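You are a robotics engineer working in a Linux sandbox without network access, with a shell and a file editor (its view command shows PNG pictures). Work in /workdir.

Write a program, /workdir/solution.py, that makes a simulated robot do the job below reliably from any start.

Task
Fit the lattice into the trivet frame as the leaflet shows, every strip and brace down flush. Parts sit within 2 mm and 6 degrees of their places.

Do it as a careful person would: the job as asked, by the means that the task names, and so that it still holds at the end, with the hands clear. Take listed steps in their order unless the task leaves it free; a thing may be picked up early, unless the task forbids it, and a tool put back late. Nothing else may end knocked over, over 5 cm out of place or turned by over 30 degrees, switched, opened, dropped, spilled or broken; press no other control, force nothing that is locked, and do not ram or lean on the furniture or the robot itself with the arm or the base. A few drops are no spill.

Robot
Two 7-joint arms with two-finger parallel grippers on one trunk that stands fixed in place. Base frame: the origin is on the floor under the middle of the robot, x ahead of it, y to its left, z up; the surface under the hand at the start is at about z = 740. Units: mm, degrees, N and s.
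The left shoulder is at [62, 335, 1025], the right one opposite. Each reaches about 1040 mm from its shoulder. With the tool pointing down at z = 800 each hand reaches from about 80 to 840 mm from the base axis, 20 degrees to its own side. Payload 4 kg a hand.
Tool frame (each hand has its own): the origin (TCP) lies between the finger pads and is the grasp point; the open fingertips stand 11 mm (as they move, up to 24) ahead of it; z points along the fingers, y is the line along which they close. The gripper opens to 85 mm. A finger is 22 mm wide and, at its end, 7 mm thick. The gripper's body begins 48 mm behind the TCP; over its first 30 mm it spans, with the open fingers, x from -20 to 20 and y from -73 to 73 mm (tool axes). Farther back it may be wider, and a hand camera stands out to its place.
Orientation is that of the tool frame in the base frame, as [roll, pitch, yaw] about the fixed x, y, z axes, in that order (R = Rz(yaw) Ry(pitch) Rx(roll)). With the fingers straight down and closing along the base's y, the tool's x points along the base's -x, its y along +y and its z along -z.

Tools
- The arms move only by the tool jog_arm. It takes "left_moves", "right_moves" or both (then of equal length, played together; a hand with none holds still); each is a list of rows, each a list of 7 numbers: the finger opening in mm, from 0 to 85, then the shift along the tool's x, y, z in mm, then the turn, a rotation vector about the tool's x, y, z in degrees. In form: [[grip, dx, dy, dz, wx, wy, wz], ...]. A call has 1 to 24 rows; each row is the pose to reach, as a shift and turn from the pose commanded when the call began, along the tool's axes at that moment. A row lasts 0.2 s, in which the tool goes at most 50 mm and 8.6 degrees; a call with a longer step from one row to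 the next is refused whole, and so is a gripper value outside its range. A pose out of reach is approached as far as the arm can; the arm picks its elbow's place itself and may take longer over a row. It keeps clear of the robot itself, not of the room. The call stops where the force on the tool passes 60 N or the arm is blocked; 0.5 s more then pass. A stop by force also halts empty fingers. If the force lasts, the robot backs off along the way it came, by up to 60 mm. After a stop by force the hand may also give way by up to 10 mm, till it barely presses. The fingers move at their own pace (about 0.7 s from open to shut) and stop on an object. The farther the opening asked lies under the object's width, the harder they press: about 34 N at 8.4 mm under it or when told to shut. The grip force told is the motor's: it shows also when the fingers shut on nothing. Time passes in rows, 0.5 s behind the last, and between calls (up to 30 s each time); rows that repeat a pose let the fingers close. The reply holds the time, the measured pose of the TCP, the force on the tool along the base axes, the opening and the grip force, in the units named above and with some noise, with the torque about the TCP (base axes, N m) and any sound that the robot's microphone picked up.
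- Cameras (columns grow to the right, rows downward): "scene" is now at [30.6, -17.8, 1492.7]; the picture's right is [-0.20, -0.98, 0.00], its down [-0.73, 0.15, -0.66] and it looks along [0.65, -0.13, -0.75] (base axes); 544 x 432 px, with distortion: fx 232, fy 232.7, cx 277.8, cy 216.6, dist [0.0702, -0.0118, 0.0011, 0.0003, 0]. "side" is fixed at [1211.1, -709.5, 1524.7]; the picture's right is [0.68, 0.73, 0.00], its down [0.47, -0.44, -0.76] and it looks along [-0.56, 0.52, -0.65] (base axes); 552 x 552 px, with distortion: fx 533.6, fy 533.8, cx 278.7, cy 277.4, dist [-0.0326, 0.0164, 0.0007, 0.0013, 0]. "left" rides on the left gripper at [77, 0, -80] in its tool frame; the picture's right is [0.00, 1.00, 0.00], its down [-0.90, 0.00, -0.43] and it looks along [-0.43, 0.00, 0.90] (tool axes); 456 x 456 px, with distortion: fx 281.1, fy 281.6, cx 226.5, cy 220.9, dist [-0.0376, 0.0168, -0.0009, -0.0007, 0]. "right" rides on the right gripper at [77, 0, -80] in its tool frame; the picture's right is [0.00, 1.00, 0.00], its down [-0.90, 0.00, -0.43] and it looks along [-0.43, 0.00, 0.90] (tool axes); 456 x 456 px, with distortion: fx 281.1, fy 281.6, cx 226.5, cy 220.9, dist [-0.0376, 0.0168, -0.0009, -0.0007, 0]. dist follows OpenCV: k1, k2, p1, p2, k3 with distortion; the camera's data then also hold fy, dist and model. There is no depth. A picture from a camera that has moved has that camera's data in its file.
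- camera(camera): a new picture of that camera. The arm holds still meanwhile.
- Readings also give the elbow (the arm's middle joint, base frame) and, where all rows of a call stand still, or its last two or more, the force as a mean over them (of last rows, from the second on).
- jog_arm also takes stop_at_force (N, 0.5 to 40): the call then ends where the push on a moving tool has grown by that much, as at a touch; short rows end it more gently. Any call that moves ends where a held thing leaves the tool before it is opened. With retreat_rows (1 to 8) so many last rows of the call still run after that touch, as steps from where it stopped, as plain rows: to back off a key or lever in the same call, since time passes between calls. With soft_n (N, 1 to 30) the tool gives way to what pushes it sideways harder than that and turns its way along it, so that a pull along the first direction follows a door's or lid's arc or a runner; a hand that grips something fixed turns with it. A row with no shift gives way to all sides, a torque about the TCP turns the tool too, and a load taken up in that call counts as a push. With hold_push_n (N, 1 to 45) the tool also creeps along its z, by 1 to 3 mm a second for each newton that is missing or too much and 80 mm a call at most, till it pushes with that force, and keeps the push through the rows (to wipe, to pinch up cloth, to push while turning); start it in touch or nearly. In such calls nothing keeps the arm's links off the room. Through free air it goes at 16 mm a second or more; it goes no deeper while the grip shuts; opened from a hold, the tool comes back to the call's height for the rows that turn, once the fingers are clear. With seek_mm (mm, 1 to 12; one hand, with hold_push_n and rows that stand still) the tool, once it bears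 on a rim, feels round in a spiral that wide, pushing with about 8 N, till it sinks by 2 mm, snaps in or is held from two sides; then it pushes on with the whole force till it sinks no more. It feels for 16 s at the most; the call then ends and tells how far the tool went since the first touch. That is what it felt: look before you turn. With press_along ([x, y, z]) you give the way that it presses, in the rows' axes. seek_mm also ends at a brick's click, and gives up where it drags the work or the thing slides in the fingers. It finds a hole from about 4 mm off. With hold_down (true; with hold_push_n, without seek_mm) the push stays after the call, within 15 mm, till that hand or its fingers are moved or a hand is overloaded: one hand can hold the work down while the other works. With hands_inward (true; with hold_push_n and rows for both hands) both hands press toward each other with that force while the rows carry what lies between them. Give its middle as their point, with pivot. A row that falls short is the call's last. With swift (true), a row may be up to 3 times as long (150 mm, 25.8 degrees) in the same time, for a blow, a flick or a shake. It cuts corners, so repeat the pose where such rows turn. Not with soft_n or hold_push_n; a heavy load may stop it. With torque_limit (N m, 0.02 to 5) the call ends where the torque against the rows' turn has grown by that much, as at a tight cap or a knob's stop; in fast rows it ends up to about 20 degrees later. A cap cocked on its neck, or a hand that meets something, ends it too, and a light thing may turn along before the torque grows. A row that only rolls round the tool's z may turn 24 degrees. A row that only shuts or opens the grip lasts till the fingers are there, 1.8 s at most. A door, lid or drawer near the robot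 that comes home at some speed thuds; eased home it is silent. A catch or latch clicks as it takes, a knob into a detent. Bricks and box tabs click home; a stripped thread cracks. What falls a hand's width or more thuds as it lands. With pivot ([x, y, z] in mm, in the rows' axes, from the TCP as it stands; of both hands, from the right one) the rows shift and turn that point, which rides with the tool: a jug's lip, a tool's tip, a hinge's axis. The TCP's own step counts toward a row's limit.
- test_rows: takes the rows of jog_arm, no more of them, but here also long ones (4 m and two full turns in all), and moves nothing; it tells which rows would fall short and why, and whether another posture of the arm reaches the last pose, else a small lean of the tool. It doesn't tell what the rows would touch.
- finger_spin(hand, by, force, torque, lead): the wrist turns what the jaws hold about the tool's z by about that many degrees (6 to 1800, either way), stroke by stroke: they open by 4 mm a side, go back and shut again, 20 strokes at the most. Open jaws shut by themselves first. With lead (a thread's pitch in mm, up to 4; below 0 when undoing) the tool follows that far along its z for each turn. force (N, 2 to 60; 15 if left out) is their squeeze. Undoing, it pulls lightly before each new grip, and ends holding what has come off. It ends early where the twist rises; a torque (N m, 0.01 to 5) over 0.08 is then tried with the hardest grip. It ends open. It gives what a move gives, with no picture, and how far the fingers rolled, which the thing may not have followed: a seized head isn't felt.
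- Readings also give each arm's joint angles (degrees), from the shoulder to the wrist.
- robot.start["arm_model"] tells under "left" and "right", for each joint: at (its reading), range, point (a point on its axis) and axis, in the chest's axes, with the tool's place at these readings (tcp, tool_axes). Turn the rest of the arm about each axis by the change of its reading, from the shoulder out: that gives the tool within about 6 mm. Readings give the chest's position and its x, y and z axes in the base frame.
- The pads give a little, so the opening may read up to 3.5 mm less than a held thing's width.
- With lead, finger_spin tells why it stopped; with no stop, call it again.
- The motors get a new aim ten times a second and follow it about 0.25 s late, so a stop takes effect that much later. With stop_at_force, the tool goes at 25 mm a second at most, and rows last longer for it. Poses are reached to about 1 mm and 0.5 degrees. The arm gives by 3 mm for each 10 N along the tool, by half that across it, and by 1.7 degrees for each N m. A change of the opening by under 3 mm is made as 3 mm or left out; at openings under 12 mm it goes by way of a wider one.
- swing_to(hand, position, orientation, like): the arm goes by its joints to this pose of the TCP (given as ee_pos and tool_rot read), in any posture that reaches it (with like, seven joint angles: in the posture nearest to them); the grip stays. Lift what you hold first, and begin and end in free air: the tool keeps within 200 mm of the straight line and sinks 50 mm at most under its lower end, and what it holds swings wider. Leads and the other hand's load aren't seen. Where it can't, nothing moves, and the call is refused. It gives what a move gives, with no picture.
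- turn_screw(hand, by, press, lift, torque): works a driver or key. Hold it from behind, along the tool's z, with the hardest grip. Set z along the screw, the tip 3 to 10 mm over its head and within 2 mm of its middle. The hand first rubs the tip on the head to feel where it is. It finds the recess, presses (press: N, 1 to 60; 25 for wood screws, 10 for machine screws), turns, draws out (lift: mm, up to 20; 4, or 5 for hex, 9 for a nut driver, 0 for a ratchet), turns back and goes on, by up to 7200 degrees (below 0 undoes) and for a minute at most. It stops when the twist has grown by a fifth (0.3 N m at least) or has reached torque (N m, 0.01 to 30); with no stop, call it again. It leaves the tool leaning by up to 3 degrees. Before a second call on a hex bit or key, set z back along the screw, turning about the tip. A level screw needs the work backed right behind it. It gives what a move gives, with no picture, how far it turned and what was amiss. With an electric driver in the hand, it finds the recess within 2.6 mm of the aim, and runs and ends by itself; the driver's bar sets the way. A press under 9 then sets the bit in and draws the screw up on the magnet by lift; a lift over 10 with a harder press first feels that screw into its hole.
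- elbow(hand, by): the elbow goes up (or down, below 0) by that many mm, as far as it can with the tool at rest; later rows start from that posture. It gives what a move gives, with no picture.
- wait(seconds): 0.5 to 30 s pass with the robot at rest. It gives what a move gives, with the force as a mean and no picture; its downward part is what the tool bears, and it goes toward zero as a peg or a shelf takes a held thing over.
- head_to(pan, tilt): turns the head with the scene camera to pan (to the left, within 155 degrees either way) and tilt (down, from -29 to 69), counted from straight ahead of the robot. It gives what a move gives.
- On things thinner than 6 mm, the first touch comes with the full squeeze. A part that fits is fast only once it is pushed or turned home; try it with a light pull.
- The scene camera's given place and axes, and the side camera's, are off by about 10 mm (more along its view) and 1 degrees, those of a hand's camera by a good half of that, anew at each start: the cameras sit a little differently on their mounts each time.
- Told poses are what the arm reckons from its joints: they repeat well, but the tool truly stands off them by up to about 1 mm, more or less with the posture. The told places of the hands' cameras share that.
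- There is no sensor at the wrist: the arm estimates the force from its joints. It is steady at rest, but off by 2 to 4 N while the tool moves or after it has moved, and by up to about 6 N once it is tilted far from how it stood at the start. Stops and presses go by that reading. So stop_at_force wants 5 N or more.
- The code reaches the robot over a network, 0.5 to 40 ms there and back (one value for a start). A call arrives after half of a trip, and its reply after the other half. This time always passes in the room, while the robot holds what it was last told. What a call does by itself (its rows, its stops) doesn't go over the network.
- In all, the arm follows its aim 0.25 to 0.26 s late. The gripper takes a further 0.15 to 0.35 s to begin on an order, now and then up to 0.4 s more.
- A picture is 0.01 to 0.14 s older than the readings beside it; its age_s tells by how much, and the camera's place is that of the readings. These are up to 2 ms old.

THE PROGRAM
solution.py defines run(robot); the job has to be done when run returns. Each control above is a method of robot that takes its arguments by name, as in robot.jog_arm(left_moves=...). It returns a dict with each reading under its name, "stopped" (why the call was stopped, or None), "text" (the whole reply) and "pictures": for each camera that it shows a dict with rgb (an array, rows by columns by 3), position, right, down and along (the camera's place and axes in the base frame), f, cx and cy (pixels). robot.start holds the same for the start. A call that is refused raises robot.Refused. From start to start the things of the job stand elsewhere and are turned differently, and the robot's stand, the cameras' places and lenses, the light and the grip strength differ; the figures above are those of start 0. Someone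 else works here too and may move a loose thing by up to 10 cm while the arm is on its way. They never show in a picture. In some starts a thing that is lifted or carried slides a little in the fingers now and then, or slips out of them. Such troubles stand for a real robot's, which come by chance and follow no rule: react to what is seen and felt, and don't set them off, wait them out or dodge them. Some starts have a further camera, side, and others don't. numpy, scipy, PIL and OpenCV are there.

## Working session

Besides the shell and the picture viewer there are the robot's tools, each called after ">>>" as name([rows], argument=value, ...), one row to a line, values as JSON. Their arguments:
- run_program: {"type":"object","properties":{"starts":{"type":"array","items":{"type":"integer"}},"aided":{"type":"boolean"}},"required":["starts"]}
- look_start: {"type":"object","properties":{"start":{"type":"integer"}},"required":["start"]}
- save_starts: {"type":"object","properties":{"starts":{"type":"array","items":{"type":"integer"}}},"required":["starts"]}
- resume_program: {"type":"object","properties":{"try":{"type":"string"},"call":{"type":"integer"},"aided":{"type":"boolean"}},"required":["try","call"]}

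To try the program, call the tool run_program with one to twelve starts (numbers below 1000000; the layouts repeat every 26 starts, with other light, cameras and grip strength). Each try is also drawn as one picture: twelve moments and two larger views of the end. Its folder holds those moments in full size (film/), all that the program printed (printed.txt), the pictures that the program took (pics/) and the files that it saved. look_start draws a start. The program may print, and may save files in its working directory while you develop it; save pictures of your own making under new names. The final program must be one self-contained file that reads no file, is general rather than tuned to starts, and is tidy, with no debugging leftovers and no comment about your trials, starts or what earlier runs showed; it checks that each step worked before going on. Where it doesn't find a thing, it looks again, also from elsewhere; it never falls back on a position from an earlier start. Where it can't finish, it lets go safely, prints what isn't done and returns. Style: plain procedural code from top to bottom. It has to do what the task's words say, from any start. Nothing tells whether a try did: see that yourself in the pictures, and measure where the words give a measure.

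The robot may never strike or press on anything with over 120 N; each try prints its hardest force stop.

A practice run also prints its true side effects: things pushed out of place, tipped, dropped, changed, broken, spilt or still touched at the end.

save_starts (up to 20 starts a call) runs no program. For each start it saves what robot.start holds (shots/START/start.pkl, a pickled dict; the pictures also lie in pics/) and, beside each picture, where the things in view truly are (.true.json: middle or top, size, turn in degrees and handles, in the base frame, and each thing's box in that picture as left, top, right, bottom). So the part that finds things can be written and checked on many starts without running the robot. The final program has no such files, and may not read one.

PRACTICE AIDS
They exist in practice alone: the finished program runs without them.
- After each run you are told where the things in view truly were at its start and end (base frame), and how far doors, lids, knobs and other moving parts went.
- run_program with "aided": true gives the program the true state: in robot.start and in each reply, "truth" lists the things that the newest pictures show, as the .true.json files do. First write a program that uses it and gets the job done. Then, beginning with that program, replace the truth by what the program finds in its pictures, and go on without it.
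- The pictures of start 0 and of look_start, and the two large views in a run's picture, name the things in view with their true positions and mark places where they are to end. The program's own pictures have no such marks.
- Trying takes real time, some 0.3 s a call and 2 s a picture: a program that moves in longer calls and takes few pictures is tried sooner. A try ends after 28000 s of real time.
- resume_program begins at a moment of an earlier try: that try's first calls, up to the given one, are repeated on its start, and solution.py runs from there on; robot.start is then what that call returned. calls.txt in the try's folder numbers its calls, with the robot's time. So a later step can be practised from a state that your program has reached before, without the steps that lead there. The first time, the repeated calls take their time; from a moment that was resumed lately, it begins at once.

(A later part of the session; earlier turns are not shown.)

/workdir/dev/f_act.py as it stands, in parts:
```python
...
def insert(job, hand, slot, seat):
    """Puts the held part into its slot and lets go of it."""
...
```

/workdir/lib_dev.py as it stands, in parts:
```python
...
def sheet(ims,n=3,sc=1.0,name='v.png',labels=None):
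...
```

```bash
cd /workdir && ls runs/036_start2603 runs/036_start2603/film; ls runs/036_start2603/pics | wc -l; cat runs/036_start2603/printed.txt; wc -l runs/036_start2603/calls.txt; head -c 600 runs/036_start2603/calls.txt; cat dev/lib_dev.py
```

```text
runs/036_start2603:
calls.txt
film
film.png
pics
printed.txt
solution.py

runs/036_start2603/film:
00_0s.png
01_58s.png
02_112s.png
03_199s.png
04_313s.png
05_482s.png
06_668s.png
07_919s.png
08_1137s.png
09_1403s.png
10_1642s.png
11_2012s.png
368
Trouble: the cross did not go in.
Trouble: the cross did not go in.
Trouble: the cross did not go in.
Trouble: the cross did not go in.
Trouble: the cross did not go in.
Trouble: the cross did not go in.
Trouble: the cross did not go in.
Trouble: the cross did not go in.
Trouble: the cross did not go in.
Trouble: the cross did not go in.
Trouble: the frame was not found.
Trouble: the frame was not found.
Not done: still to fit are 3 x cross, 8 x brace.
1064 runs/036_start2603/calls.txt
1 1.4 s jog_arm
2 2.7 s jog_arm
3 4.7 s jog_arm
4 7.4 s jog_arm
5 9.4 s jog_arm
6 9.5 s camera
7 12.8 s jog_arm
8 12.8 s camera
9 16.1 s jog_arm
10 16.1 s camera
11 19.6 s jog_arm
12 19.7 s camera
13 21.7 s jog_arm
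14 23.0 s elbow
15 23.0 s camera
16 26.4 s jog_arm
17 26.4 s camera
18 29.7 s jog_arm
19 29.7 s camera
20 33.2 s jog_arm
21 33.3 s camera
22 43.2 s jog_arm
23 46.9 s jog_arm
24 46.9 s camera
25 50.5 s jog_arm
26 50.5 s camera
27 54.1 s jog_arm
28 54.1 s camera
29 57.7 s jog_arm
30 57.7 s camera
31 62.6 s jog_arm
32 67.0 s jog_arm
33 67.0 s camera
34 71.3 s jog_arm
35 71.3 s camera
3cat: dev/lib_dev.py: No such file or directory
```

View /workdir/runs/036_start2603/film.png

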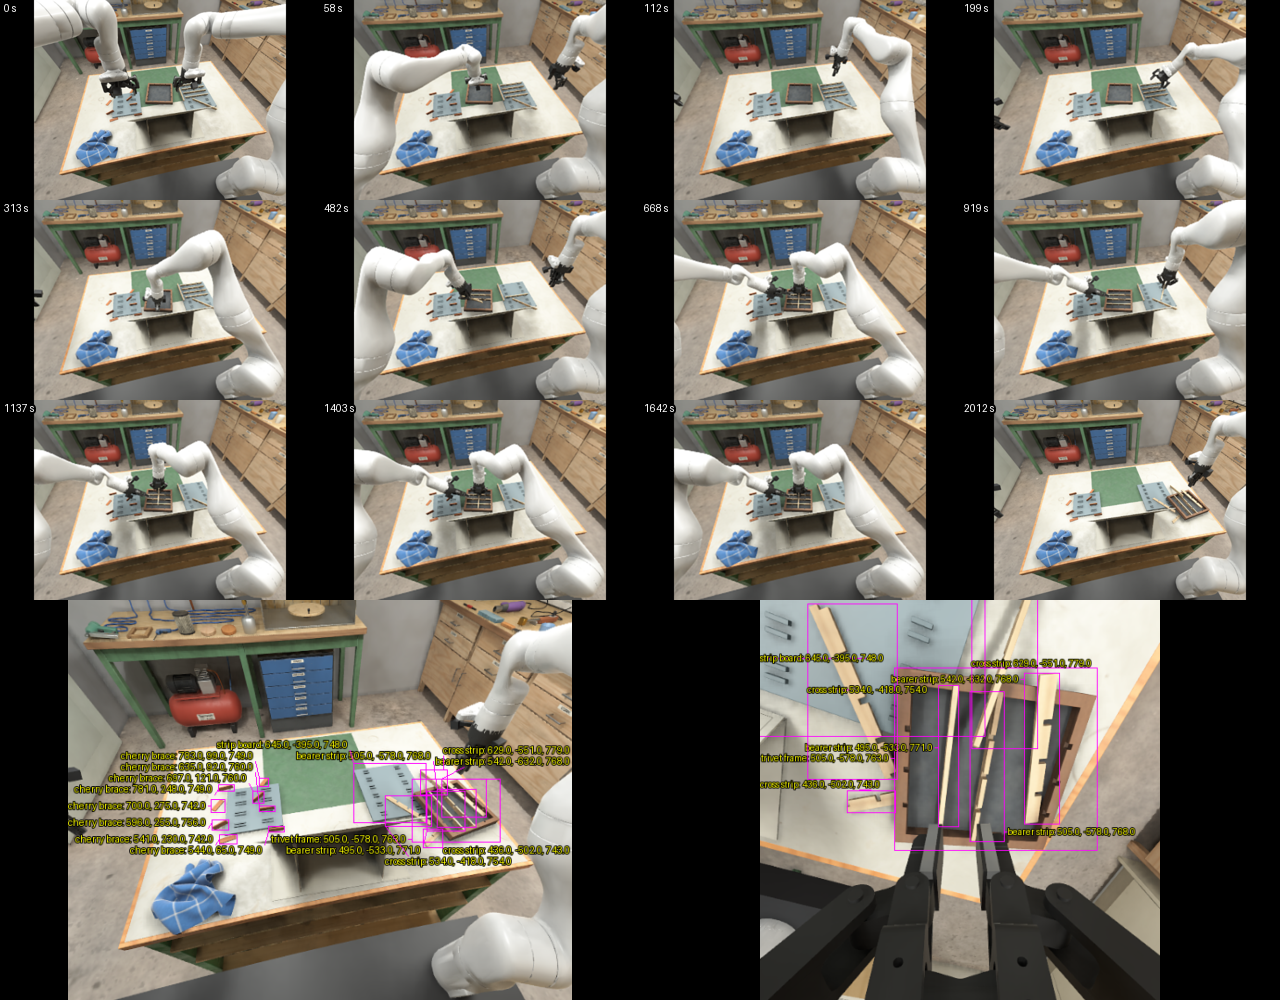

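```bash
cd /workdir && ls; find . -name "lib_dev.py" -o -name off.py -o -name sumry.py | xargs tail -n +1; ls runs/036_start2603/pics | grep png | tr '\n' ' '
```

```text
__pycache__
bak
base0.py
dev
lib_dev.py
m0.png
m1.png
m2.png
pics
runs
shots
solution.py
start0
v.png
v2.png
==> ./dev/off.py <==
import sys,pickle,time,glob
sys.path.insert(0,'/workdir')
import os; os.chdir('/workdir')
import lib_dev
from lib_dev import sheet
for f in sorted(glob.glob('/workdir/dev/[a-h]_*.py')): exec(compile(open(f).read(),f,'exec'))
np.set_printoptions(suppress=True,linewidth=200,precision=2)
def log(*a): print(*a)
def blank(read):
    job = Thing(robot=None, read=dict(read), frame=None, leaflet=None, boards=[], loose=[], slots=[], bench=BENCH, mount={h:np.eye(4) for h in HANDS}, mount_doubt=10.0,
                held={h: None for h in HANDS}, opening={h: 85.0 for h in HANDS}, random=np.random.default_rng(0),
                shoulder={h: np.array([60.0, 330.0 * SIDE[h], 1025.0]) for h in HANDS})
    job.aim={h:tool_pose(job,h) for h in HANDS}
    return job
def replay(job,p):
    job.read=dict(p['state']); job.robot=Thing(camera=lambda camera:{'pictures':{camera:p}})
    v=look(job,p['hand']); v.tag=p.get('tag'); return v
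def draw(job,view,items,sc=2,crop=None):
    im=cv2.resize(view.picture['rgb'],None,fx=sc,fy=sc,interpolation=cv2.INTER_CUBIC)
    for it in items:
        shape,T=it[:2]; col=it[2] if len(it)>2 else (0,255,255)
        s=seen_edges(job,view,SHAPES[shape] if isinstance(shape,str) else shape,T)
        if len(s.points)==0: continue
        for u in edge_geometry(s,T)[0]: cv2.circle(im,(int((u[0]+.5)*sc),int((u[1]+.5)*sc)),1 if sc>1.5 else 0,col,-1)
    return im
def drawboxes(job,view,B,im,sc,col=(255,0,255)):
    eye=inv(camera_pose(job,view))
    for b in B:
        for ax in range(3):
            for s1 in (-1,1):
                for s2 in (-1,1):
                    o=b[3]+s1*b[4,(ax+1)%3]*b[(ax+1)%3]+s2*b[4,(ax+2)%3]*b[(ax+2)%3]
                    Q=apply(eye,o+np.linspace(-1,1,8)[:,None]*b[4,ax]*b[ax]); Q=Q[Q[:,2]>15]
                    if len(Q)>1: cv2.polylines(im,[np.clip((pixels(view,Q)+.5)*sc,-5000,5000).astype(np.int32)],False,col,1)
    return im
def load(run):
    d=pickle.load(open(glob.glob(f'/workdir/runs/{run}')[-1]+'/job.pkl','rb')); return Thing(robot=None,**d)

def eye_of(start):
    st=lib_dev.start(start) if isinstance(start,int) else start; j=blank(st); return {h:inv(tool_pose(j,h))@told_pose(st['pictures'][h]) for h in HANDS}
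def jobat(run,call):
    d=pickle.load(open(glob.glob(f'/workdir/runs/{run}')[-1]+f'/job{call}.pkl','rb')); return Thing(robot=None,**d)
def marks(job,view,shape,T,sc=4,size=150,blockers=None,mid=None):
    s=seen_edges(job,view,SHAPES[shape] if isinstance(shape,str) else shape,T,blockers)
    im=cv2.resize(view.picture['rgb'],None,fx=sc,fy=sc,interpolation=cv2.INTER_CUBIC)
    c=in_sight(job,view,T[None,:3,3] if mid is None else np.array([mid],float))[0][0]
    if len(s.points):
        miss,con,_=edge_offsets(s,T,1.5)
        for u,m,k in zip(edge_geometry(s,T)[0],miss,con):
            cv2.circle(im,(int((u[0]+.5)*sc),int((u[1]+.5)*sc)),1 if sc<4 else 2,(0,0,255) if k<=5 else (0,255,0) if abs(m)<.8 else (255,0,255),-1)
    x,y=(np.clip(c-size/2,0,456-size)*sc).astype(int)
    return im[y:y+int(size*sc),x:x+int(size*sc)]
def topmap(job,extra=(),sc=0.9,title=None):
    im=np.full((int(660*sc),int(1320*sc),3),255,np.uint8)
    def px(P): return np.c_[(660-P[:,1])*sc,(960-P[:,0])*sc].astype(np.int32)
    def B(bs,col):
        for b in bs:
            c=b[3]+(grid((-1,1),(-1,1),(-1,1))*b[4])@b[:3]
            cv2.polylines(im,[cv2.convexHull(px(c))],True,col,1)
    for x in range(400,960,100): cv2.line(im,(0,int((960-x)*sc)),(im.shape[1],int((960-x)*sc)),(230,230,230)); cv2.putText(im,str(x),(0,int((960-x)*sc)),0,.4,(0,0,0))
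    for y in range(-600,660,100): cv2.line(im,(int((660-y)*sc),0),(int((660-y)*sc),im.shape[0]),(230,230,230)); cv2.putText(im,str(y),(int((660-y)*sc),10),0,.4,(0,0,0))
    B(leaflet_boxes(job),(150,150,150)); B(fixed_things(job),(0,0,200)); B(loose_things(job),(200,0,0))
    for e in extra: B(e,(0,160,0))
    return im

==> ./dev/sumry.py <==
import sys,re,glob
for d in sorted(glob.glob(f'/workdir/runs/{sys.argv[1]}*'),key=lambda s:int(s.split('start')[-1])):
    L=open(d+'/log.txt').read().split('\n')
    c=lambda k:sum(l.startswith(k) for l in L)
    last=[l for l in L if l.startswith('-- call')][-1]
    print(d.split('/')[-1],last[3:],'| pick',c('PICK'),'over',c('HAND OVER'),'ins',c('INSERT'),'down',c('PUT DOWN'),'nudge',c('NUDGE'),'press',c('PRESS'),'flush',c('FLUSH'),'drag',c('DRAG'),'surveys',c('brace board'))
    call=0
    for l in L:
        if l.startswith('-- call'): call=l.split()[2]
        if l.startswith('TROUBLE'): print('    ',call,l[8:150])

==> ./bak/dev_019/off.py <==
import sys,pickle,time,glob
sys.path.insert(0,'/workdir')
import os; os.chdir('/workdir')
import lib_dev
from lib_dev import sheet
for f in sorted(glob.glob('/workdir/dev/[a-h]_*.py')): exec(compile(open(f).read(),f,'exec'))
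np.set_printoptions(suppress=True,linewidth=200,precision=2)
def log(*a): print(*a)
def blank(read):
    job = Thing(robot=None, read=dict(read), frame=None, leaflet=None, boards=[], loose=[], slots=[], bench=BENCH, mount={h:np.eye(4) for h in HANDS}, mount_doubt=10.0,
                held={h: None for h in HANDS}, opening={h: 85.0 for h in HANDS}, random=np.random.default_rng(0),
                shoulder={h: np.array([60.0, 330.0 * SIDE[h], 1025.0]) for h in HANDS})
    job.aim={h:tool_pose(job,h) for h in HANDS}
    return job
def replay(job,p):
    job.read=dict(p['state']); job.robot=Thing(camera=lambda camera:{'pictures':{camera:p}})
    v=look(job,p['hand']); v.tag=p.get('tag'); return v
def draw(job,view,items,sc=2,crop=None):
    im=cv2.resize(view.picture['rgb'],None,fx=sc,fy=sc,interpolation=cv2.INTER_CUBIC)
    for it in items:
        shape,T=it[:2]; col=it[2] if len(it)>2 else (0,255,255)
        s=seen_edges(job,view,SHAPES[shape] if isinstance(shape,str) else shape,T)
        if len(s.points)==0: continue
        for u in edge_geometry(s,T)[0]: cv2.circle(im,(int((u[0]+.5)*sc),int((u[1]+.5)*sc)),1 if sc>1.5 else 0,col,-1)
    return im
def drawboxes(job,view,B,im,sc,col=(255,0,255)):
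    eye=inv(camera_pose(job,view))
    for b in B:
        for ax in range(3):
            for s1 in (-1,1):
                for s2 in (-1,1):
                    o=b[3]+s1*b[4,(ax+1)%3]*b[(ax+1)%3]+s2*b[4,(ax+2)%3]*b[(ax+2)%3]
                    Q=apply(eye,o+np.linspace(-1,1,8)[:,None]*b[4,ax]*b[ax]); Q=Q[Q[:,2]>15]
                    if len(Q)>1: cv2.polylines(im,[np.clip((pixels(view,Q)+.5)*sc,-5000,5000).astype(np.int32)],False,col,1)
    return im
def load(run):
    d=pickle.load(open(glob.glob(f'/workdir/runs/{run}')[-1]+'/job.pkl','rb')); return Thing(robot=None,**d)

def eye_of(start):
    st=lib_dev.start(start) if isinstance(start,int) else start; j=blank(st); return {h:inv(tool_pose(j,h))@told_pose(st['pictures'][h]) for h in HANDS}
def jobat(run,call):
    d=pickle.load(open(glob.glob(f'/workdir/runs/{run}')[-1]+f'/job{call}.pkl','rb')); return Thing(robot=None,**d)
def marks(job,view,shape,T,sc=4,size=150,blockers=None,mid=None):
    s=seen_edges(job,view,SHAPES[shape] if isinstance(shape,str) else shape,T,blockers)
    im=cv2.resize(view.picture['rgb'],None,fx=sc,fy=sc,interpolation=cv2.INTER_CUBIC)
    c=in_sight(job,view,T[None,:3,3] if mid is None else np.array([mid],float))[0][0]
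    if len(s.points):
        miss,con,_=edge_offsets(s,T,1.5)
        for u,m,k in zip(edge_geometry(s,T)[0],miss,con):
            cv2.circle(im,(int((u[0]+.5)*sc),int((u[1]+.5)*sc)),1 if sc<4 else 2,(0,0,255) if k<=5 else (0,255,0) if abs(m)<.8 else (255,0,255),-1)
    x,y=(np.clip(c-size/2,0,456-size)*sc).astype(int)
    return im[y:y+int(size*sc),x:x+int(size*sc)]

==> ./bak/dev_022/off.py <==
import sys,pickle,time,glob
sys.path.insert(0,'/workdir')
import os; os.chdir('/workdir')
import lib_dev
from lib_dev import sheet
for f in sorted(glob.glob('/workdir/dev/[a-h]_*.py')): exec(compile(open(f).read(),f,'exec'))
np.set_printoptions(suppress=True,linewidth=200,precision=2)
def log(*a): print(*a)
def blank(read):
    job = Thing(robot=None, read=dict(read), frame=None, leaflet=None, boards=[], loose=[], slots=[], bench=BENCH, mount={h:np.eye(4) for h in HANDS}, mount_doubt=10.0,
                held={h: None for h in HANDS}, opening={h: 85.0 for h in HANDS}, random=np.random.default_rng(0),
                shoulder={h: np.array([60.0, 330.0 * SIDE[h], 1025.0]) for h in HANDS})
    job.aim={h:tool_pose(job,h) for h in HANDS}
    return job
def replay(job,p):
    job.read=dict(p['state']); job.robot=Thing(camera=lambda camera:{'pictures':{camera:p}})
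    v=look(job,p['hand']); v.tag=p.get('tag'); return v
def draw(job,view,items,sc=2,crop=None):
    im=cv2.resize(view.picture['rgb'],None,fx=sc,fy=sc,interpolation=cv2.INTER_CUBIC)
    for it in items:
        shape,T=it[:2]; col=it[2] if len(it)>2 else (0,255,255)
        s=seen_edges(job,view,SHAPES[shape] if isinstance(shape,str) else shape,T)
        if len(s.points)==0: continue
        for u in edge_geometry(s,T)[0]: cv2.circle(im,(int((u[0]+.5)*sc),int((u[1]+.5)*sc)),1 if sc>1.5 else 0,col,-1)
    return im
def drawboxes(job,view,B,im,sc,col=(255,0,255)):
    eye=inv(camera_pose(job,view))
    for b in B:
        for ax in range(3):
            for s1 in (-1,1):
                for s2 in (-1,1):
                    o=b[3]+s1*b[4,(ax+1)%3]*b[(ax+1)%3]+s2*b[4,(ax+2)%3]*b[(ax+2)%3]
                    Q=apply(eye,o+np.linspace(-1,1,8)[:,None]*b[4,ax]*b[ax]); Q=Q[Q[:,2]>15]
                    if len(Q)>1: cv2.polylines(im,[np.clip((pixels(view,Q)+.5)*sc,-5000,5000).astype(np.int32)],False,col,1)
    return im
def load(run):
    d=pickle.load(open(glob.glob(f'/workdir/runs/{run}')[-1]+'/job.pkl','rb')); return Thing(robot=None,**d)

def eye_of(start):
    st=lib_dev.start(start) if isinstance(start,int) else start; j=blank(st); return {h:inv(tool_pose(j,h))@told_pose(st['pictures'][h]) for h in HANDS}
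def jobat(run,call):
    d=pickle.load(open(glob.glob(f'/workdir/runs/{run}')[-1]+f'/job{call}.pkl','rb')); return Thing(robot=None,**d)
def marks(job,view,shape,T,sc=4,size=150,blockers=None,mid=None):
    s=seen_edges(job,view,SHAPES[shape] if isinstance(shape,str) else shape,T,blockers)
    im=cv2.resize(view.picture['rgb'],None,fx=sc,fy=sc,interpolation=cv2.INTER_CUBIC)
    c=in_sight(job,view,T[None,:3,3] if mid is None else np.array([mid],float))[0][0]
    if len(s.points):
        miss,con,_=edge_offsets(s,T,1.5)
        for u,m,k in zip(edge_geometry(s,T)[0],miss,con):
            cv2.circle(im,(int((u[0]+.5)*sc),int((u[1]+.5)*sc)),1 if sc<4 else 2,(0,0,255) if k<=5 else (0,255,0) if abs(m)<.8 else (255,0,255),-1)
    x,y=(np.clip(c-size/2,0,456-size)*sc).astype(int)
    return im[y:y+int(size*sc),x:x+int(size*sc)]
def topmap(job,extra=(),sc=0.9,title=None):
    im=np.full((int(660*sc),int(1320*sc),3),255,np.uint8)
    def px(P): return np.c_[(660-P[:,1])*sc,(960-P[:,0])*sc].astype(np.int32)
    def B(bs,col):
        for b in bs:
            c=b[3]+(grid((-1,1),(-1,1),(-1,1))*b[4])@b[:3]
            cv2.polylines(im,[cv2.convexHull(px(c))],True,col,1)
    for x in range(400,960,100): cv2.line(im,(0,int((960-x)*sc)),(im.shape[1],int((960-x)*sc)),(230,230,230)); cv2.putText(im,str(x),(0,int((960-x)*sc)),0,.4,(0,0,0))
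    for y in range(-600,660,100): cv2.line(im,(int((660-y)*sc),0),(int((660-y)*sc),im.shape[0]),(230,230,230)); cv2.putText(im,str(y),(int((660-y)*sc),10),0,.4,(0,0,0))
    B(leaflet_boxes(job),(150,150,150)); B(fixed_things(job),(0,0,200)); B(loose_things(job),(200,0,0))
    for e in extra: B(e,(0,160,0))
    return im

==> ./bak/dev_022/sumry.py <==
import sys,re,glob
for d in sorted(glob.glob(f'/workdir/runs/{sys.argv[1]}*'),key=lambda s:int(s.split('start')[-1])):
    L=open(d+'/log.txt').read().split('\n')
    c=lambda k:sum(l.startswith(k) for l in L)
    last=[l for l in L if l.startswith('-- call')][-1]
    print(d.split('/')[-1],last[3:],'| pick',c('PICK'),'over',c('HAND OVER'),'ins',c('INSERT'),'down',c('PUT DOWN'),'nudge',c('NUDGE'),'press',c('PRESS'),'flush',c('FLUSH'),'drag',c('DRAG'),'surveys',c('brace board'))
    call=0
    for l in L:
        if l.startswith('-- call'): call=l.split()[2]
        if l.startswith('TROUBLE'): print('    ',call,l[8:150])

==> ./bak/dev_026/off.py <==
import sys,pickle,time,glob
sys.path.insert(0,'/workdir')
import os; os.chdir('/workdir')
import lib_dev
from lib_dev import sheet
for f in sorted(glob.glob('/workdir/dev/[a-h]_*.py')): exec(compile(open(f).read(),f,'exec'))
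np.set_printoptions(suppress=True,linewidth=200,precision=2)
def log(*a): print(*a)
def blank(read):
    job = Thing(robot=None, read=dict(read), frame=None, leaflet=None, boards=[], loose=[], slots=[], bench=BENCH, mount={h:np.eye(4) for h in HANDS}, mount_doubt=10.0,
                held={h: None for h in HANDS}, opening={h: 85.0 for h in HANDS}, random=np.random.default_rng(0),
                shoulder={h: np.array([60.0, 330.0 * SIDE[h], 1025.0]) for h in HANDS})
    job.aim={h:tool_pose(job,h) for h in HANDS}
    return job
def replay(job,p):
    job.read=dict(p['state']); job.robot=Thing(camera=lambda camera:{'pictures':{camera:p}})
    v=look(job,p['hand']); v.tag=p.get('tag'); return v
def draw(job,view,items,sc=2,crop=None):
    im=cv2.resize(view.picture['rgb'],None,fx=sc,fy=sc,interpolation=cv2.INTER_CUBIC)
    for it in items:
        shape,T=it[:2]; col=it[2] if len(it)>2 else (0,255,255)
        s=seen_edges(job,view,SHAPES[shape] if isinstance(shape,str) else shape,T)
        if len(s.points)==0: continue
        for u in edge_geometry(s,T)[0]: cv2.circle(im,(int((u[0]+.5)*sc),int((u[1]+.5)*sc)),1 if sc>1.5 else 0,col,-1)
    return im
def drawboxes(job,view,B,im,sc,col=(255,0,255)):
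    eye=inv(camera_pose(job,view))
    for b in B:
        for ax in range(3):
            for s1 in (-1,1):
                for s2 in (-1,1):
                    o=b[3]+s1*b[4,(ax+1)%3]*b[(ax+1)%3]+s2*b[4,(ax+2)%3]*b[(ax+2)%3]
                    Q=apply(eye,o+np.linspace(-1,1,8)[:,None]*b[4,ax]*b[ax]); Q=Q[Q[:,2]>15]
                    if len(Q)>1: cv2.polylines(im,[np.clip((pixels(view,Q)+.5)*sc,-5000,5000).astype(np.int32)],False,col,1)
    return im
def load(run):
    d=pickle.load(open(glob.glob(f'/workdir/runs/{run}')[-1]+'/job.pkl','rb')); return Thing(robot=None,**d)

def eye_of(start):
    st=lib_dev.start(start) if isinstance(start,int) else start; j=blank(st); return {h:inv(tool_pose(j,h))@told_pose(st['pictures'][h]) for h in HANDS}
def jobat(run,call):
    d=pickle.load(open(glob.glob(f'/workdir/runs/{run}')[-1]+f'/job{call}.pkl','rb')); return Thing(robot=None,**d)
def marks(job,view,shape,T,sc=4,size=150,blockers=None,mid=None):
    s=seen_edges(job,view,SHAPES[shape] if isinstance(shape,str) else shape,T,blockers)
    im=cv2.resize(view.picture['rgb'],None,fx=sc,fy=sc,interpolation=cv2.INTER_CUBIC)
    c=in_sight(job,view,T[None,:3,3] if mid is None else np.array([mid],float))[0][0]
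    if len(s.points):
        miss,con,_=edge_offsets(s,T,1.5)
< truncated lines 275-322 >
...f draw(job,view,items,sc=2,crop=None):
    im=cv2.resize(view.picture['rgb'],None,fx=sc,fy=sc,interpolation=cv2.INTER_CUBIC)
    for it in items:
        shape,T=it[:2]; col=it[2] if len(it)>2 else (0,255,255)
        s=seen_edges(job,view,SHAPES[shape] if isinstance(shape,str) else shape,T)
        if len(s.points)==0: continue
        for u in edge_geometry(s,T)[0]: cv2.circle(im,(int((u[0]+.5)*sc),int((u[1]+.5)*sc)),1 if sc>1.5 else 0,col,-1)
    return im
def drawboxes(job,view,B,im,sc,col=(255,0,255)):
    eye=inv(camera_pose(job,view))
    for b in B:
        for ax in range(3):
            for s1 in (-1,1):
                for s2 in (-1,1):
                    o=b[3]+s1*b[4,(ax+1)%3]*b[(ax+1)%3]+s2*b[4,(ax+2)%3]*b[(ax+2)%3]
                    Q=apply(eye,o+np.linspace(-1,1,8)[:,None]*b[4,ax]*b[ax]); Q=Q[Q[:,2]>15]
                    if len(Q)>1: cv2.polylines(im,[np.clip((pixels(view,Q)+.5)*sc,-5000,5000).astype(np.int32)],False,col,1)
    return im
def load(run):
    d=pickle.load(open(glob.glob(f'/workdir/runs/{run}')[-1]+'/job.pkl','rb')); return Thing(robot=None,**d)

def eye_of(start):
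    st=lib_dev.start(start) if isinstance(start,int) else start; j=blank(st); return {h:inv(tool_pose(j,h))@told_pose(st['pictures'][h]) for h in HANDS}
def jobat(run,call):
    d=pickle.load(open(glob.glob(f'/workdir/runs/{run}')[-1]+f'/job{call}.pkl','rb')); return Thing(robot=None,**d)
def marks(job,view,shape,T,sc=4,size=150,blockers=None,mid=None):
    s=seen_edges(job,view,SHAPES[shape] if isinstance(shape,str) else shape,T,blockers)
    im=cv2.resize(view.picture['rgb'],None,fx=sc,fy=sc,interpolation=cv2.INTER_CUBIC)
    c=in_sight(job,view,T[None,:3,3] if mid is None else np.array([mid],float))[0][0]
    if len(s.points):
        miss,con,_=edge_offsets(s,T,1.5)
        for u,m,k in zip(edge_geometry(s,T)[0],miss,con):
            cv2.circle(im,(int((u[0]+.5)*sc),int((u[1]+.5)*sc)),1 if sc<4 else 2,(0,0,255) if k<=5 else (0,255,0) if abs(m)<.8 else (255,0,255),-1)
    x,y=(np.clip(c-size/2,0,456-size)*sc).astype(int)
    return im[y:y+int(size*sc),x:x+int(size*sc)]
def topmap(job,extra=(),sc=0.9,title=None):
    im=np.full((int(660*sc),int(1320*sc),3),255,np.uint8)
    def px(P): return np.c_[(660-P[:,1])*sc,(960-P[:,0])*sc].astype(np.int32)
    def B(bs,col):
        for b in bs:
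            c=b[3]+(grid((-1,1),(-1,1),(-1,1))*b[4])@b[:3]
            cv2.polylines(im,[cv2.convexHull(px(c))],True,col,1)
    for x in range(400,960,100): cv2.line(im,(0,int((960-x)*sc)),(im.shape[1],int((960-x)*sc)),(230,230,230)); cv2.putText(im,str(x),(0,int((960-x)*sc)),0,.4,(0,0,0))
    for y in range(-600,660,100): cv2.line(im,(int((660-y)*sc),0),(int((660-y)*sc),im.shape[0]),(230,230,230)); cv2.putText(im,str(y),(int((660-y)*sc),10),0,.4,(0,0,0))
    B(leaflet_boxes(job),(150,150,150)); B(fixed_things(job),(0,0,200)); B(loose_things(job),(200,0,0))
    for e in extra: B(e,(0,160,0))
    return im

==> ./bak/dev_021/sumry.py <==
import sys,re,glob
for d in sorted(glob.glob(f'/workdir/runs/{sys.argv[1]}*'),key=lambda s:int(s.split('start')[-1])):
    L=open(d+'/log.txt').read().split('\n')
    c=lambda k:sum(l.startswith(k) for l in L)
    last=[l for l in L if l.startswith('-- call')][-1]
    print(d.split('/')[-1],last[3:],'| pick',c('PICK'),'over',c('HAND OVER'),'ins',c('INSERT'),'down',c('PUT DOWN'),'nudge',c('NUDGE'),'press',c('PRESS'),'flush',c('FLUSH'),'drag',c('DRAG'),'surveys',c('brace board'))
    call=0
    for l in L:
        if l.startswith('-- call'): call=l.split()[2]
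        if l.startswith('TROUBLE'): print('    ',call,l[8:150])

==> ./bak/dev_018/off.py <==
import sys,pickle,time,glob
sys.path.insert(0,'/workdir')
import os; os.chdir('/workdir')
import lib_dev
from lib_dev import sheet
for f in sorted(glob.glob('/workdir/dev/[a-h]_*.py')): exec(compile(open(f).read(),f,'exec'))
np.set_printoptions(suppress=True,linewidth=200,precision=2)
def log(*a): print(*a)
def blank(read):
    job = Thing(robot=None, read=dict(read), frame=None, leaflet=None, boards=[], loose=[], slots=[], bench=BENCH, mount={h:np.eye(4) for h in HANDS}, mount_doubt=10.0,
                held={h: None for h in HANDS}, opening={h: 85.0 for h in HANDS}, random=np.random.default_rng(0),
                shoulder={h: np.array([60.0, 330.0 * SIDE[h], 1025.0]) for h in HANDS})
    job.aim={h:tool_pose(job,h) for h in HANDS}
    return job
def replay(job,p):
    job.read=dict(p['state']); job.robot=Thing(camera=lambda camera:{'pictures':{camera:p}})
    v=look(job,p['hand']); v.tag=p.get('tag'); return v
def draw(job,view,items,sc=2,crop=None):
    im=cv2.resize(view.picture['rgb'],None,fx=sc,fy=sc,interpolation=cv2.INTER_CUBIC)
    for it in items:
        shape,T=it[:2]; col=it[2] if len(it)>2 else (0,255,255)
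        s=seen_edges(job,view,SHAPES[shape] if isinstance(shape,str) else shape,T)
        if len(s.points)==0: continue
        for u in edge_geometry(s,T)[0]: cv2.circle(im,(int((u[0]+.5)*sc),int((u[1]+.5)*sc)),1 if sc>1.5 else 0,col,-1)
    return im
def drawboxes(job,view,B,im,sc,col=(255,0,255)):
    eye=inv(camera_pose(job,view))
    for b in B:
        for ax in range(3):
            for s1 in (-1,1):
                for s2 in (-1,1):
                    o=b[3]+s1*b[4,(ax+1)%3]*b[(ax+1)%3]+s2*b[4,(ax+2)%3]*b[(ax+2)%3]
                    Q=apply(eye,o+np.linspace(-1,1,8)[:,None]*b[4,ax]*b[ax]); Q=Q[Q[:,2]>15]
                    if len(Q)>1: cv2.polylines(im,[np.clip((pixels(view,Q)+.5)*sc,-5000,5000).astype(np.int32)],False,col,1)
    return im
def load(run):
    d=pickle.load(open(glob.glob(f'/workdir/runs/{run}')[-1]+'/job.pkl','rb')); return Thing(robot=None,**d)

def eye_of(start):
    st=lib_dev.start(start) if isinstance(start,int) else start; j=blank(st); return {h:inv(tool_pose(j,h))@told_pose(st['pictures'][h]) for h in HANDS}
def jobat(run,call):
    d=pickle.load(open(glob.glob(f'/workdir/runs/{run}')[-1]+f'/job{call}.pkl','rb')); return Thing(robot=None,**d)
def marks(job,view,shape,T,sc=4,size=150,blockers=None,mid=None):
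    s=seen_edges(job,view,SHAPES[shape] if isinstance(shape,str) else shape,T,blockers)
    im=cv2.resize(view.picture['rgb'],None,fx=sc,fy=sc,interpolation=cv2.INTER_CUBIC)
    c=in_sight(job,view,T[None,:3,3] if mid is None else np.array([mid],float))[0][0]
    if len(s.points):
        miss,con,_=edge_offsets(s,T,1.5)
        for u,m,k in zip(edge_geometry(s,T)[0],miss,con):
            cv2.circle(im,(int((u[0]+.5)*sc),int((u[1]+.5)*sc)),1 if sc<4 else 2,(0,0,255) if k<=5 else (0,255,0) if abs(m)<.8 else (255,0,255),-1)
    x,y=(np.clip(c-size/2,0,456-size)*sc).astype(int)
    return im[y:y+int(size*sc),x:x+int(size*sc)]

==> ./bak/dev_020/off.py <==
import sys,pickle,time,glob
sys.path.insert(0,'/workdir')
import os; os.chdir('/workdir')
import lib_dev
from lib_dev import sheet
for f in sorted(glob.glob('/workdir/dev/[a-h]_*.py')): exec(compile(open(f).read(),f,'exec'))
np.set_printoptions(suppress=True,linewidth=200,precision=2)
def log(*a): print(*a)
def blank(read):
    job = Thing(robot=None, read=dict(read), frame=None, leaflet=None, boards=[], loose=[], slots=[], bench=BENCH, mount={h:np.eye(4) for h in HANDS}, mount_doubt=10.0,
                held={h: None for h in HANDS}, opening={h: 85.0 for h in HANDS}, random=np.random.default_rng(0),
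                shoulder={h: np.array([60.0, 330.0 * SIDE[h], 1025.0]) for h in HANDS})
    job.aim={h:tool_pose(job,h) for h in HANDS}
    return job
def replay(job,p):
    job.read=dict(p['state']); job.robot=Thing(camera=lambda camera:{'pictures':{camera:p}})
    v=look(job,p['hand']); v.tag=p.get('tag'); return v
def draw(job,view,items,sc=2,crop=None):
    im=cv2.resize(view.picture['rgb'],None,fx=sc,fy=sc,interpolation=cv2.INTER_CUBIC)
    for it in items:
        shape,T=it[:2]; col=it[2] if len(it)>2 else (0,255,255)
        s=seen_edges(job,view,SHAPES[shape] if isinstance(shape,str) else shape,T)
        if len(s.points)==0: continue
        for u in edge_geometry(s,T)[0]: cv2.circle(im,(int((u[0]+.5)*sc),int((u[1]+.5)*sc)),1 if sc>1.5 else 0,col,-1)
    return im
def drawboxes(job,view,B,im,sc,col=(255,0,255)):
    eye=inv(camera_pose(job,view))
    for b in B:
        for ax in range(3):
            for s1 in (-1,1):
                for s2 in (-1,1):
                    o=b[3]+s1*b[4,(ax+1)%3]*b[(ax+1)%3]+s2*b[4,(ax+2)%3]*b[(ax+2)%3]
                    Q=apply(eye,o+np.linspace(-1,1,8)[:,None]*b[4,ax]*b[ax]); Q=Q[Q[:,2]>15]
                    if len(Q)>1: cv2.polylines(im,[np.clip((pixels(view,Q)+.5)*sc,-5000,5000).astype(np.int32)],False,col,1)
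    return im
def load(run):
    d=pickle.load(open(glob.glob(f'/workdir/runs/{run}')[-1]+'/job.pkl','rb')); return Thing(robot=None,**d)

def eye_of(start):
    st=lib_dev.start(start) if isinstance(start,int) else start; j=blank(st); return {h:inv(tool_pose(j,h))@told_pose(st['pictures'][h]) for h in HANDS}
def jobat(run,call):
    d=pickle.load(open(glob.glob(f'/workdir/runs/{run}')[-1]+f'/job{call}.pkl','rb')); return Thing(robot=None,**d)
def marks(job,view,shape,T,sc=4,size=150,blockers=None,mid=None):
    s=seen_edges(job,view,SHAPES[shape] if isinstance(shape,str) else shape,T,blockers)
    im=cv2.resize(view.picture['rgb'],None,fx=sc,fy=sc,interpolation=cv2.INTER_CUBIC)
    c=in_sight(job,view,T[None,:3,3] if mid is None else np.array([mid],float))[0][0]
    if len(s.points):
        miss,con,_=edge_offsets(s,T,1.5)
        for u,m,k in zip(edge_geometry(s,T)[0],miss,con):
            cv2.circle(im,(int((u[0]+.5)*sc),int((u[1]+.5)*sc)),1 if sc<4 else 2,(0,0,255) if k<=5 else (0,255,0) if abs(m)<.8 else (255,0,255),-1)
    x,y=(np.clip(c-size/2,0,456-size)*sc).astype(int)
    return im[y:y+int(size*sc),x:x+int(size*sc)]
def topmap(job,extra=(),sc=0.9,title=None):
    im=np.full((int(660*sc),int(1320*sc),3),255,np.uint8)
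    def px(P): return np.c_[(660-P[:,1])*sc,(960-P[:,0])*sc].astype(np.int32)
    def B(bs,col):
        for b in bs:
            c=b[3]+(grid((-1,1),(-1,1),(-1,1))*b[4])@b[:3]
            cv2.polylines(im,[cv2.convexHull(px(c))],True,col,1)
    for x in range(400,960,100): cv2.line(im,(0,int((960-x)*sc)),(im.shape[1],int((960-x)*sc)),(230,230,230)); cv2.putText(im,str(x),(0,int((960-x)*sc)),0,.4,(0,0,0))
    for y in range(-600,660,100): cv2.line(im,(int((660-y)*sc),0),(int((660-y)*sc),im.shape[0]),(230,230,230)); cv2.putText(im,str(y),(int((660-y)*sc),10),0,.4,(0,0,0))
    B(leaflet_boxes(job),(150,150,150)); B(fixed_things(job),(0,0,200)); B(loose_things(job),(200,0,0))
    for e in extra: B(e,(0,160,0))
    return im

==> ./lib_dev.py <==
import json,glob,pickle,numpy as np
def truth(s):
    out=[]
    for f in sorted(glob.glob(f'shots/{s}/pics/*.true.json')):
        for t in json.load(open(f))['things']:
            if not any(t['name']==o['name'] and t['centre']==o['centre'] for o in out): out.append(t)
    return sorted(out,key=lambda t:(t['name'],t['centre']))
def start(s): return pickle.load(open(f'shots/{s}/start.pkl','rb'))
import cv2
def proj(p,P):
    P=np.asarray(P,float); d=P-p['position']
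    x=d@p['right']/(d@p['along']); y=d@p['down']/(d@p['along'])
    k1,k2,p1,p2,k3=p['dist']; r=x*x+y*y; f=1+k1*r+k2*r*r+k3*r**3
    return np.stack([p['cx']+p['f']*(x*f+2*p1*x*y+p2*(r+2*x*x)),p['cy']+p['fy']*(y*f+p1*(r+2*y*y)+2*p2*x*y)],-1)
def warp(p,o,u,v,w,h,s=1):
    U,V=np.meshgrid(np.arange(int(w*s))/s,np.arange(int(h*s))/s)
    P=np.array(o)+U[...,None]*np.array(u)+V[...,None]*np.array(v)
    m=proj(p,P).astype(np.float32)
    return cv2.remap(p['rgb'],m[...,0],m[...,1],cv2.INTER_CUBIC)
def sheet(ims,n=3,sc=1.0,name='v.png',labels=None):
    out=[]
    for i,im in enumerate(ims):
        im=cv2.resize(np.ascontiguousarray(im),None,fx=sc,fy=sc,interpolation=cv2.INTER_CUBIC)
        if im.ndim==2: im=np.dstack([im]*3)
        cv2.putText(im,str(labels[i] if labels else i),(5,22),0,.7,(255,0,0),2); out.append(im)
    H=max(o.shape[0] for o in out); W=max(o.shape[1] for o in out)
    out=[np.pad(o,((0,H-o.shape[0]),(0,W-o.shape[1]),(0,0))) for o in out]
    while len(out)%n: out.append(out[0]*0)
    cv2.imwrite(name,np.vstack([np.hstack(out[i:i+n]) for i in range(0,len(out),n)])[...,::-1])
def views(run):
    import os
    out=[]; f=open(glob.glob(f'/workdir/runs/{run}')[-1]+'/views.pkl','rb')
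    while True:
        try: p=pickle.load(f)
        except (EOFError,pickle.UnpicklingError): return out
        if p['rgb'].ndim<3: p['rgb']=cv2.imdecode(p['rgb'],1)
        out.append(p)
000_left.png 000_right.png 000_scene.png 000_side.png 007_left.png 010_left.png 012_left.png 015_left.png 018_right.png 021_right.png 023_right.png 026_right.png 030_left.png 033_left.png 035_left.png 038_left.png 042_right.png 044_right.png 047_right.png 050_right.png 053_right.png 055_right.png 059_right.png 061_right.png 063_right.png 066_right.png 068_right.png 070_right.png 075_right.png 078_right.png 081_right.png 083_right.png 087_left.png 089_left.png 092_left.png 095_left.png 097_left.png 099_left.png 1002_right.png 1004_right.png 1006_right.png 1008_right.png 1010_right.png 1013_right.png 101_left.png 1024_right.png 1025_left.png 1027_right.png 1028_left.png 104_left.png 106_left.png 108_left.png 1102_left.png 1104_left.png 1106_left.png 1108_left.png 110_left.png 1110_left.png 1112_left.png 1114_left.png 1116_left.png 1118_left.png 1120_left.png 113_left.png 117_right.png 124_right.png 126_right.png 131_right.png 136_right.png 138_left.png 140_left.png 143_left.png 145_left.png 147_left.png 149_left.png 151_left.png 155_left.png 160_right.png 163_right.png 166_right.png 168_right.png 171_right.png 173_right.png 175_right.png 178_right.png 181_right.png 183_right.png 185_right.png 187_right.png 191_left.png 193_left.png 195_left.png 197_left.png 199_left.png 201_left.png 203_left.png 206_left.png 208_left.png 210_left.png 212_left.png 214_left.png 217_right.png 221_right.png 223_right.png 231_right.png 236_right.png 246_right.png 248_right.png 273_right.png 278_right.png 287_right.png 296_right.png 297_left.png 299_right.png 300_left.png 327_right.png 328_left.png 335_right.png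 348_right.png 349_left.png 366_left.png 367_right.png 369_left.png 370_right.png 396_left.png 397_right.png 404_right.png 415_right.png 416_left.png 418_right.png 419_left.png 477_left.png 483_right.png 484_left.png 486_right.png 487_left.png 533_left.png 539_right.png 540_left.png 542_right.png 543_left.png 594_left.png 607_right.png 609_right.png 611_right.png 613_right.png 615_right.png 619_right.png 630_right.png 631_left.png 633_right.png 634_left.png 693_left.png 700_right.png 701_left.png 703_right.png 704_left.png 741_left.png 747_right.png 748_left.png 750_right.png 751_left.png 789_left.png 802_right.png 804_right.png 806_right.png 809_right.png 811_right.png 815_right.png 825_right.png 826_left.png 828_right.png 829_left.png 888_left.png 894_right.png 895_left.png 897_right.png 898_left.png 932_left.png 938_right.png 939_left.png 941_right.png 942_left.png 987_left.png 
```

```bash
cd /workdir && cat > dev/pv.py <<'E'
import sys; sys.path.insert(0,'/workdir')
import cv2,glob,lib_dev
run=sys.argv[1]; n=int(sys.argv[2]); sc=float(sys.argv[3])
ims=[];lab=[]
for k in sys.argv[4:]:
    f=glob.glob(f'/workdir/runs/{run}/pics/{int(k):03d}_*.png')[0]; ims.append(cv2.imread(f)[...,::-1]); lab.append(f.split('/')[-1][:-4])
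lib_dev.sheet(ims,n,sc,'/workdir/v.png',lab)
E
python3 dev/pv.py 036_start2603 3 1.1 396 397 418 419 477 1028
```

```text
(no output)
```

View /workdir/v.png

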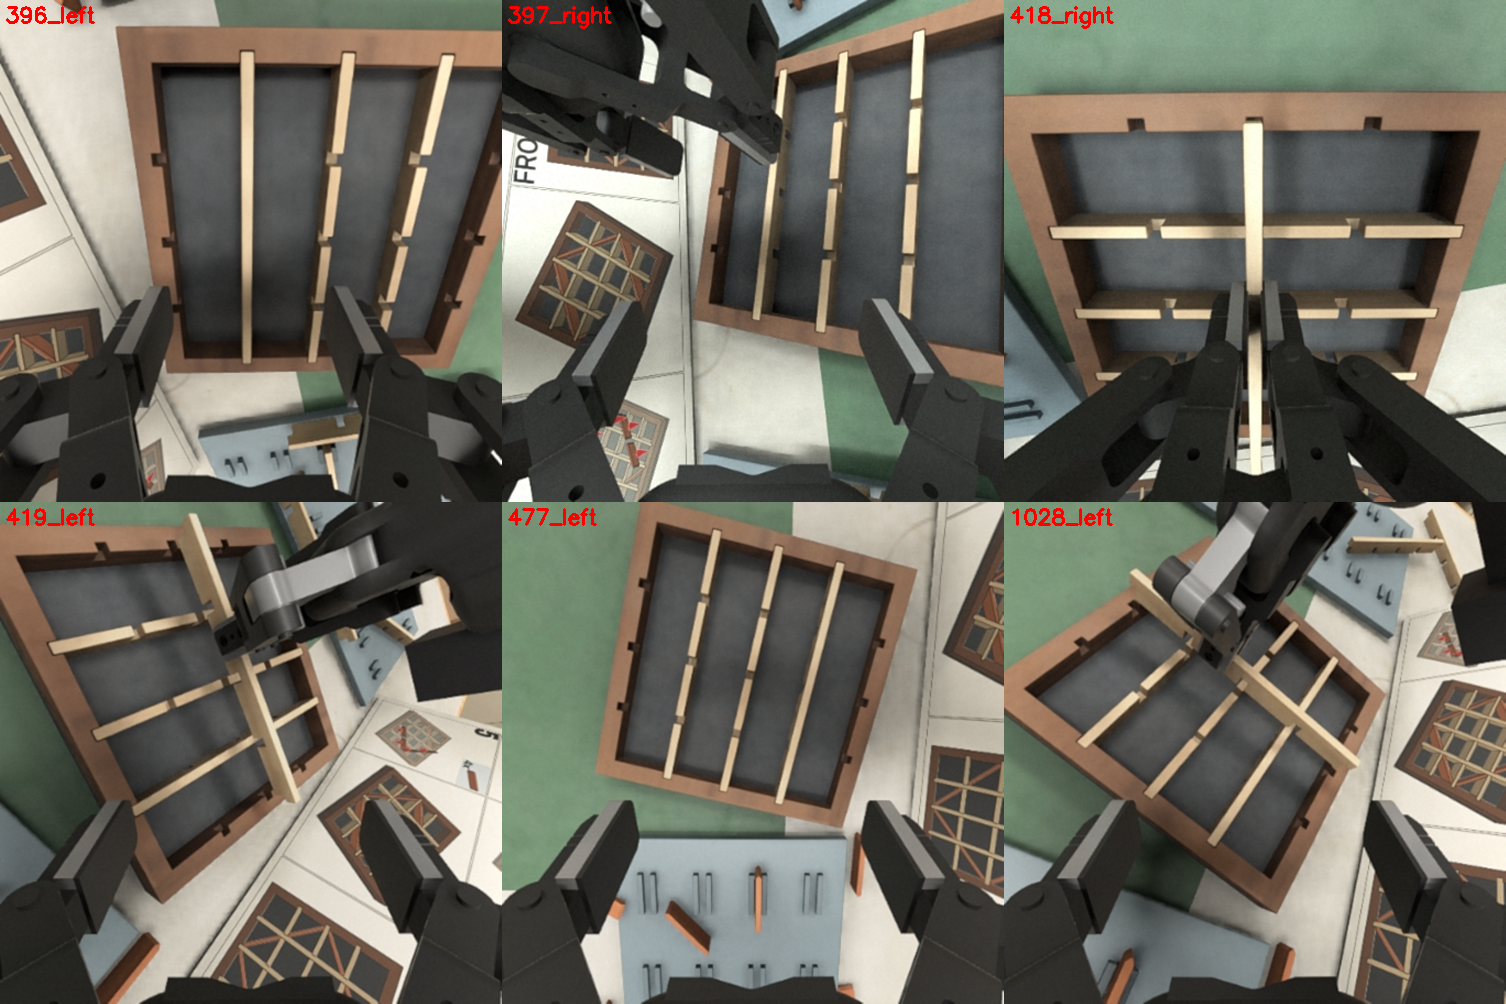

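```bash
cd /workdir && python3 dev/pv.py 036_start2603 3 1.1 217 221 223 335 349 367
```

```text
(no output)
```

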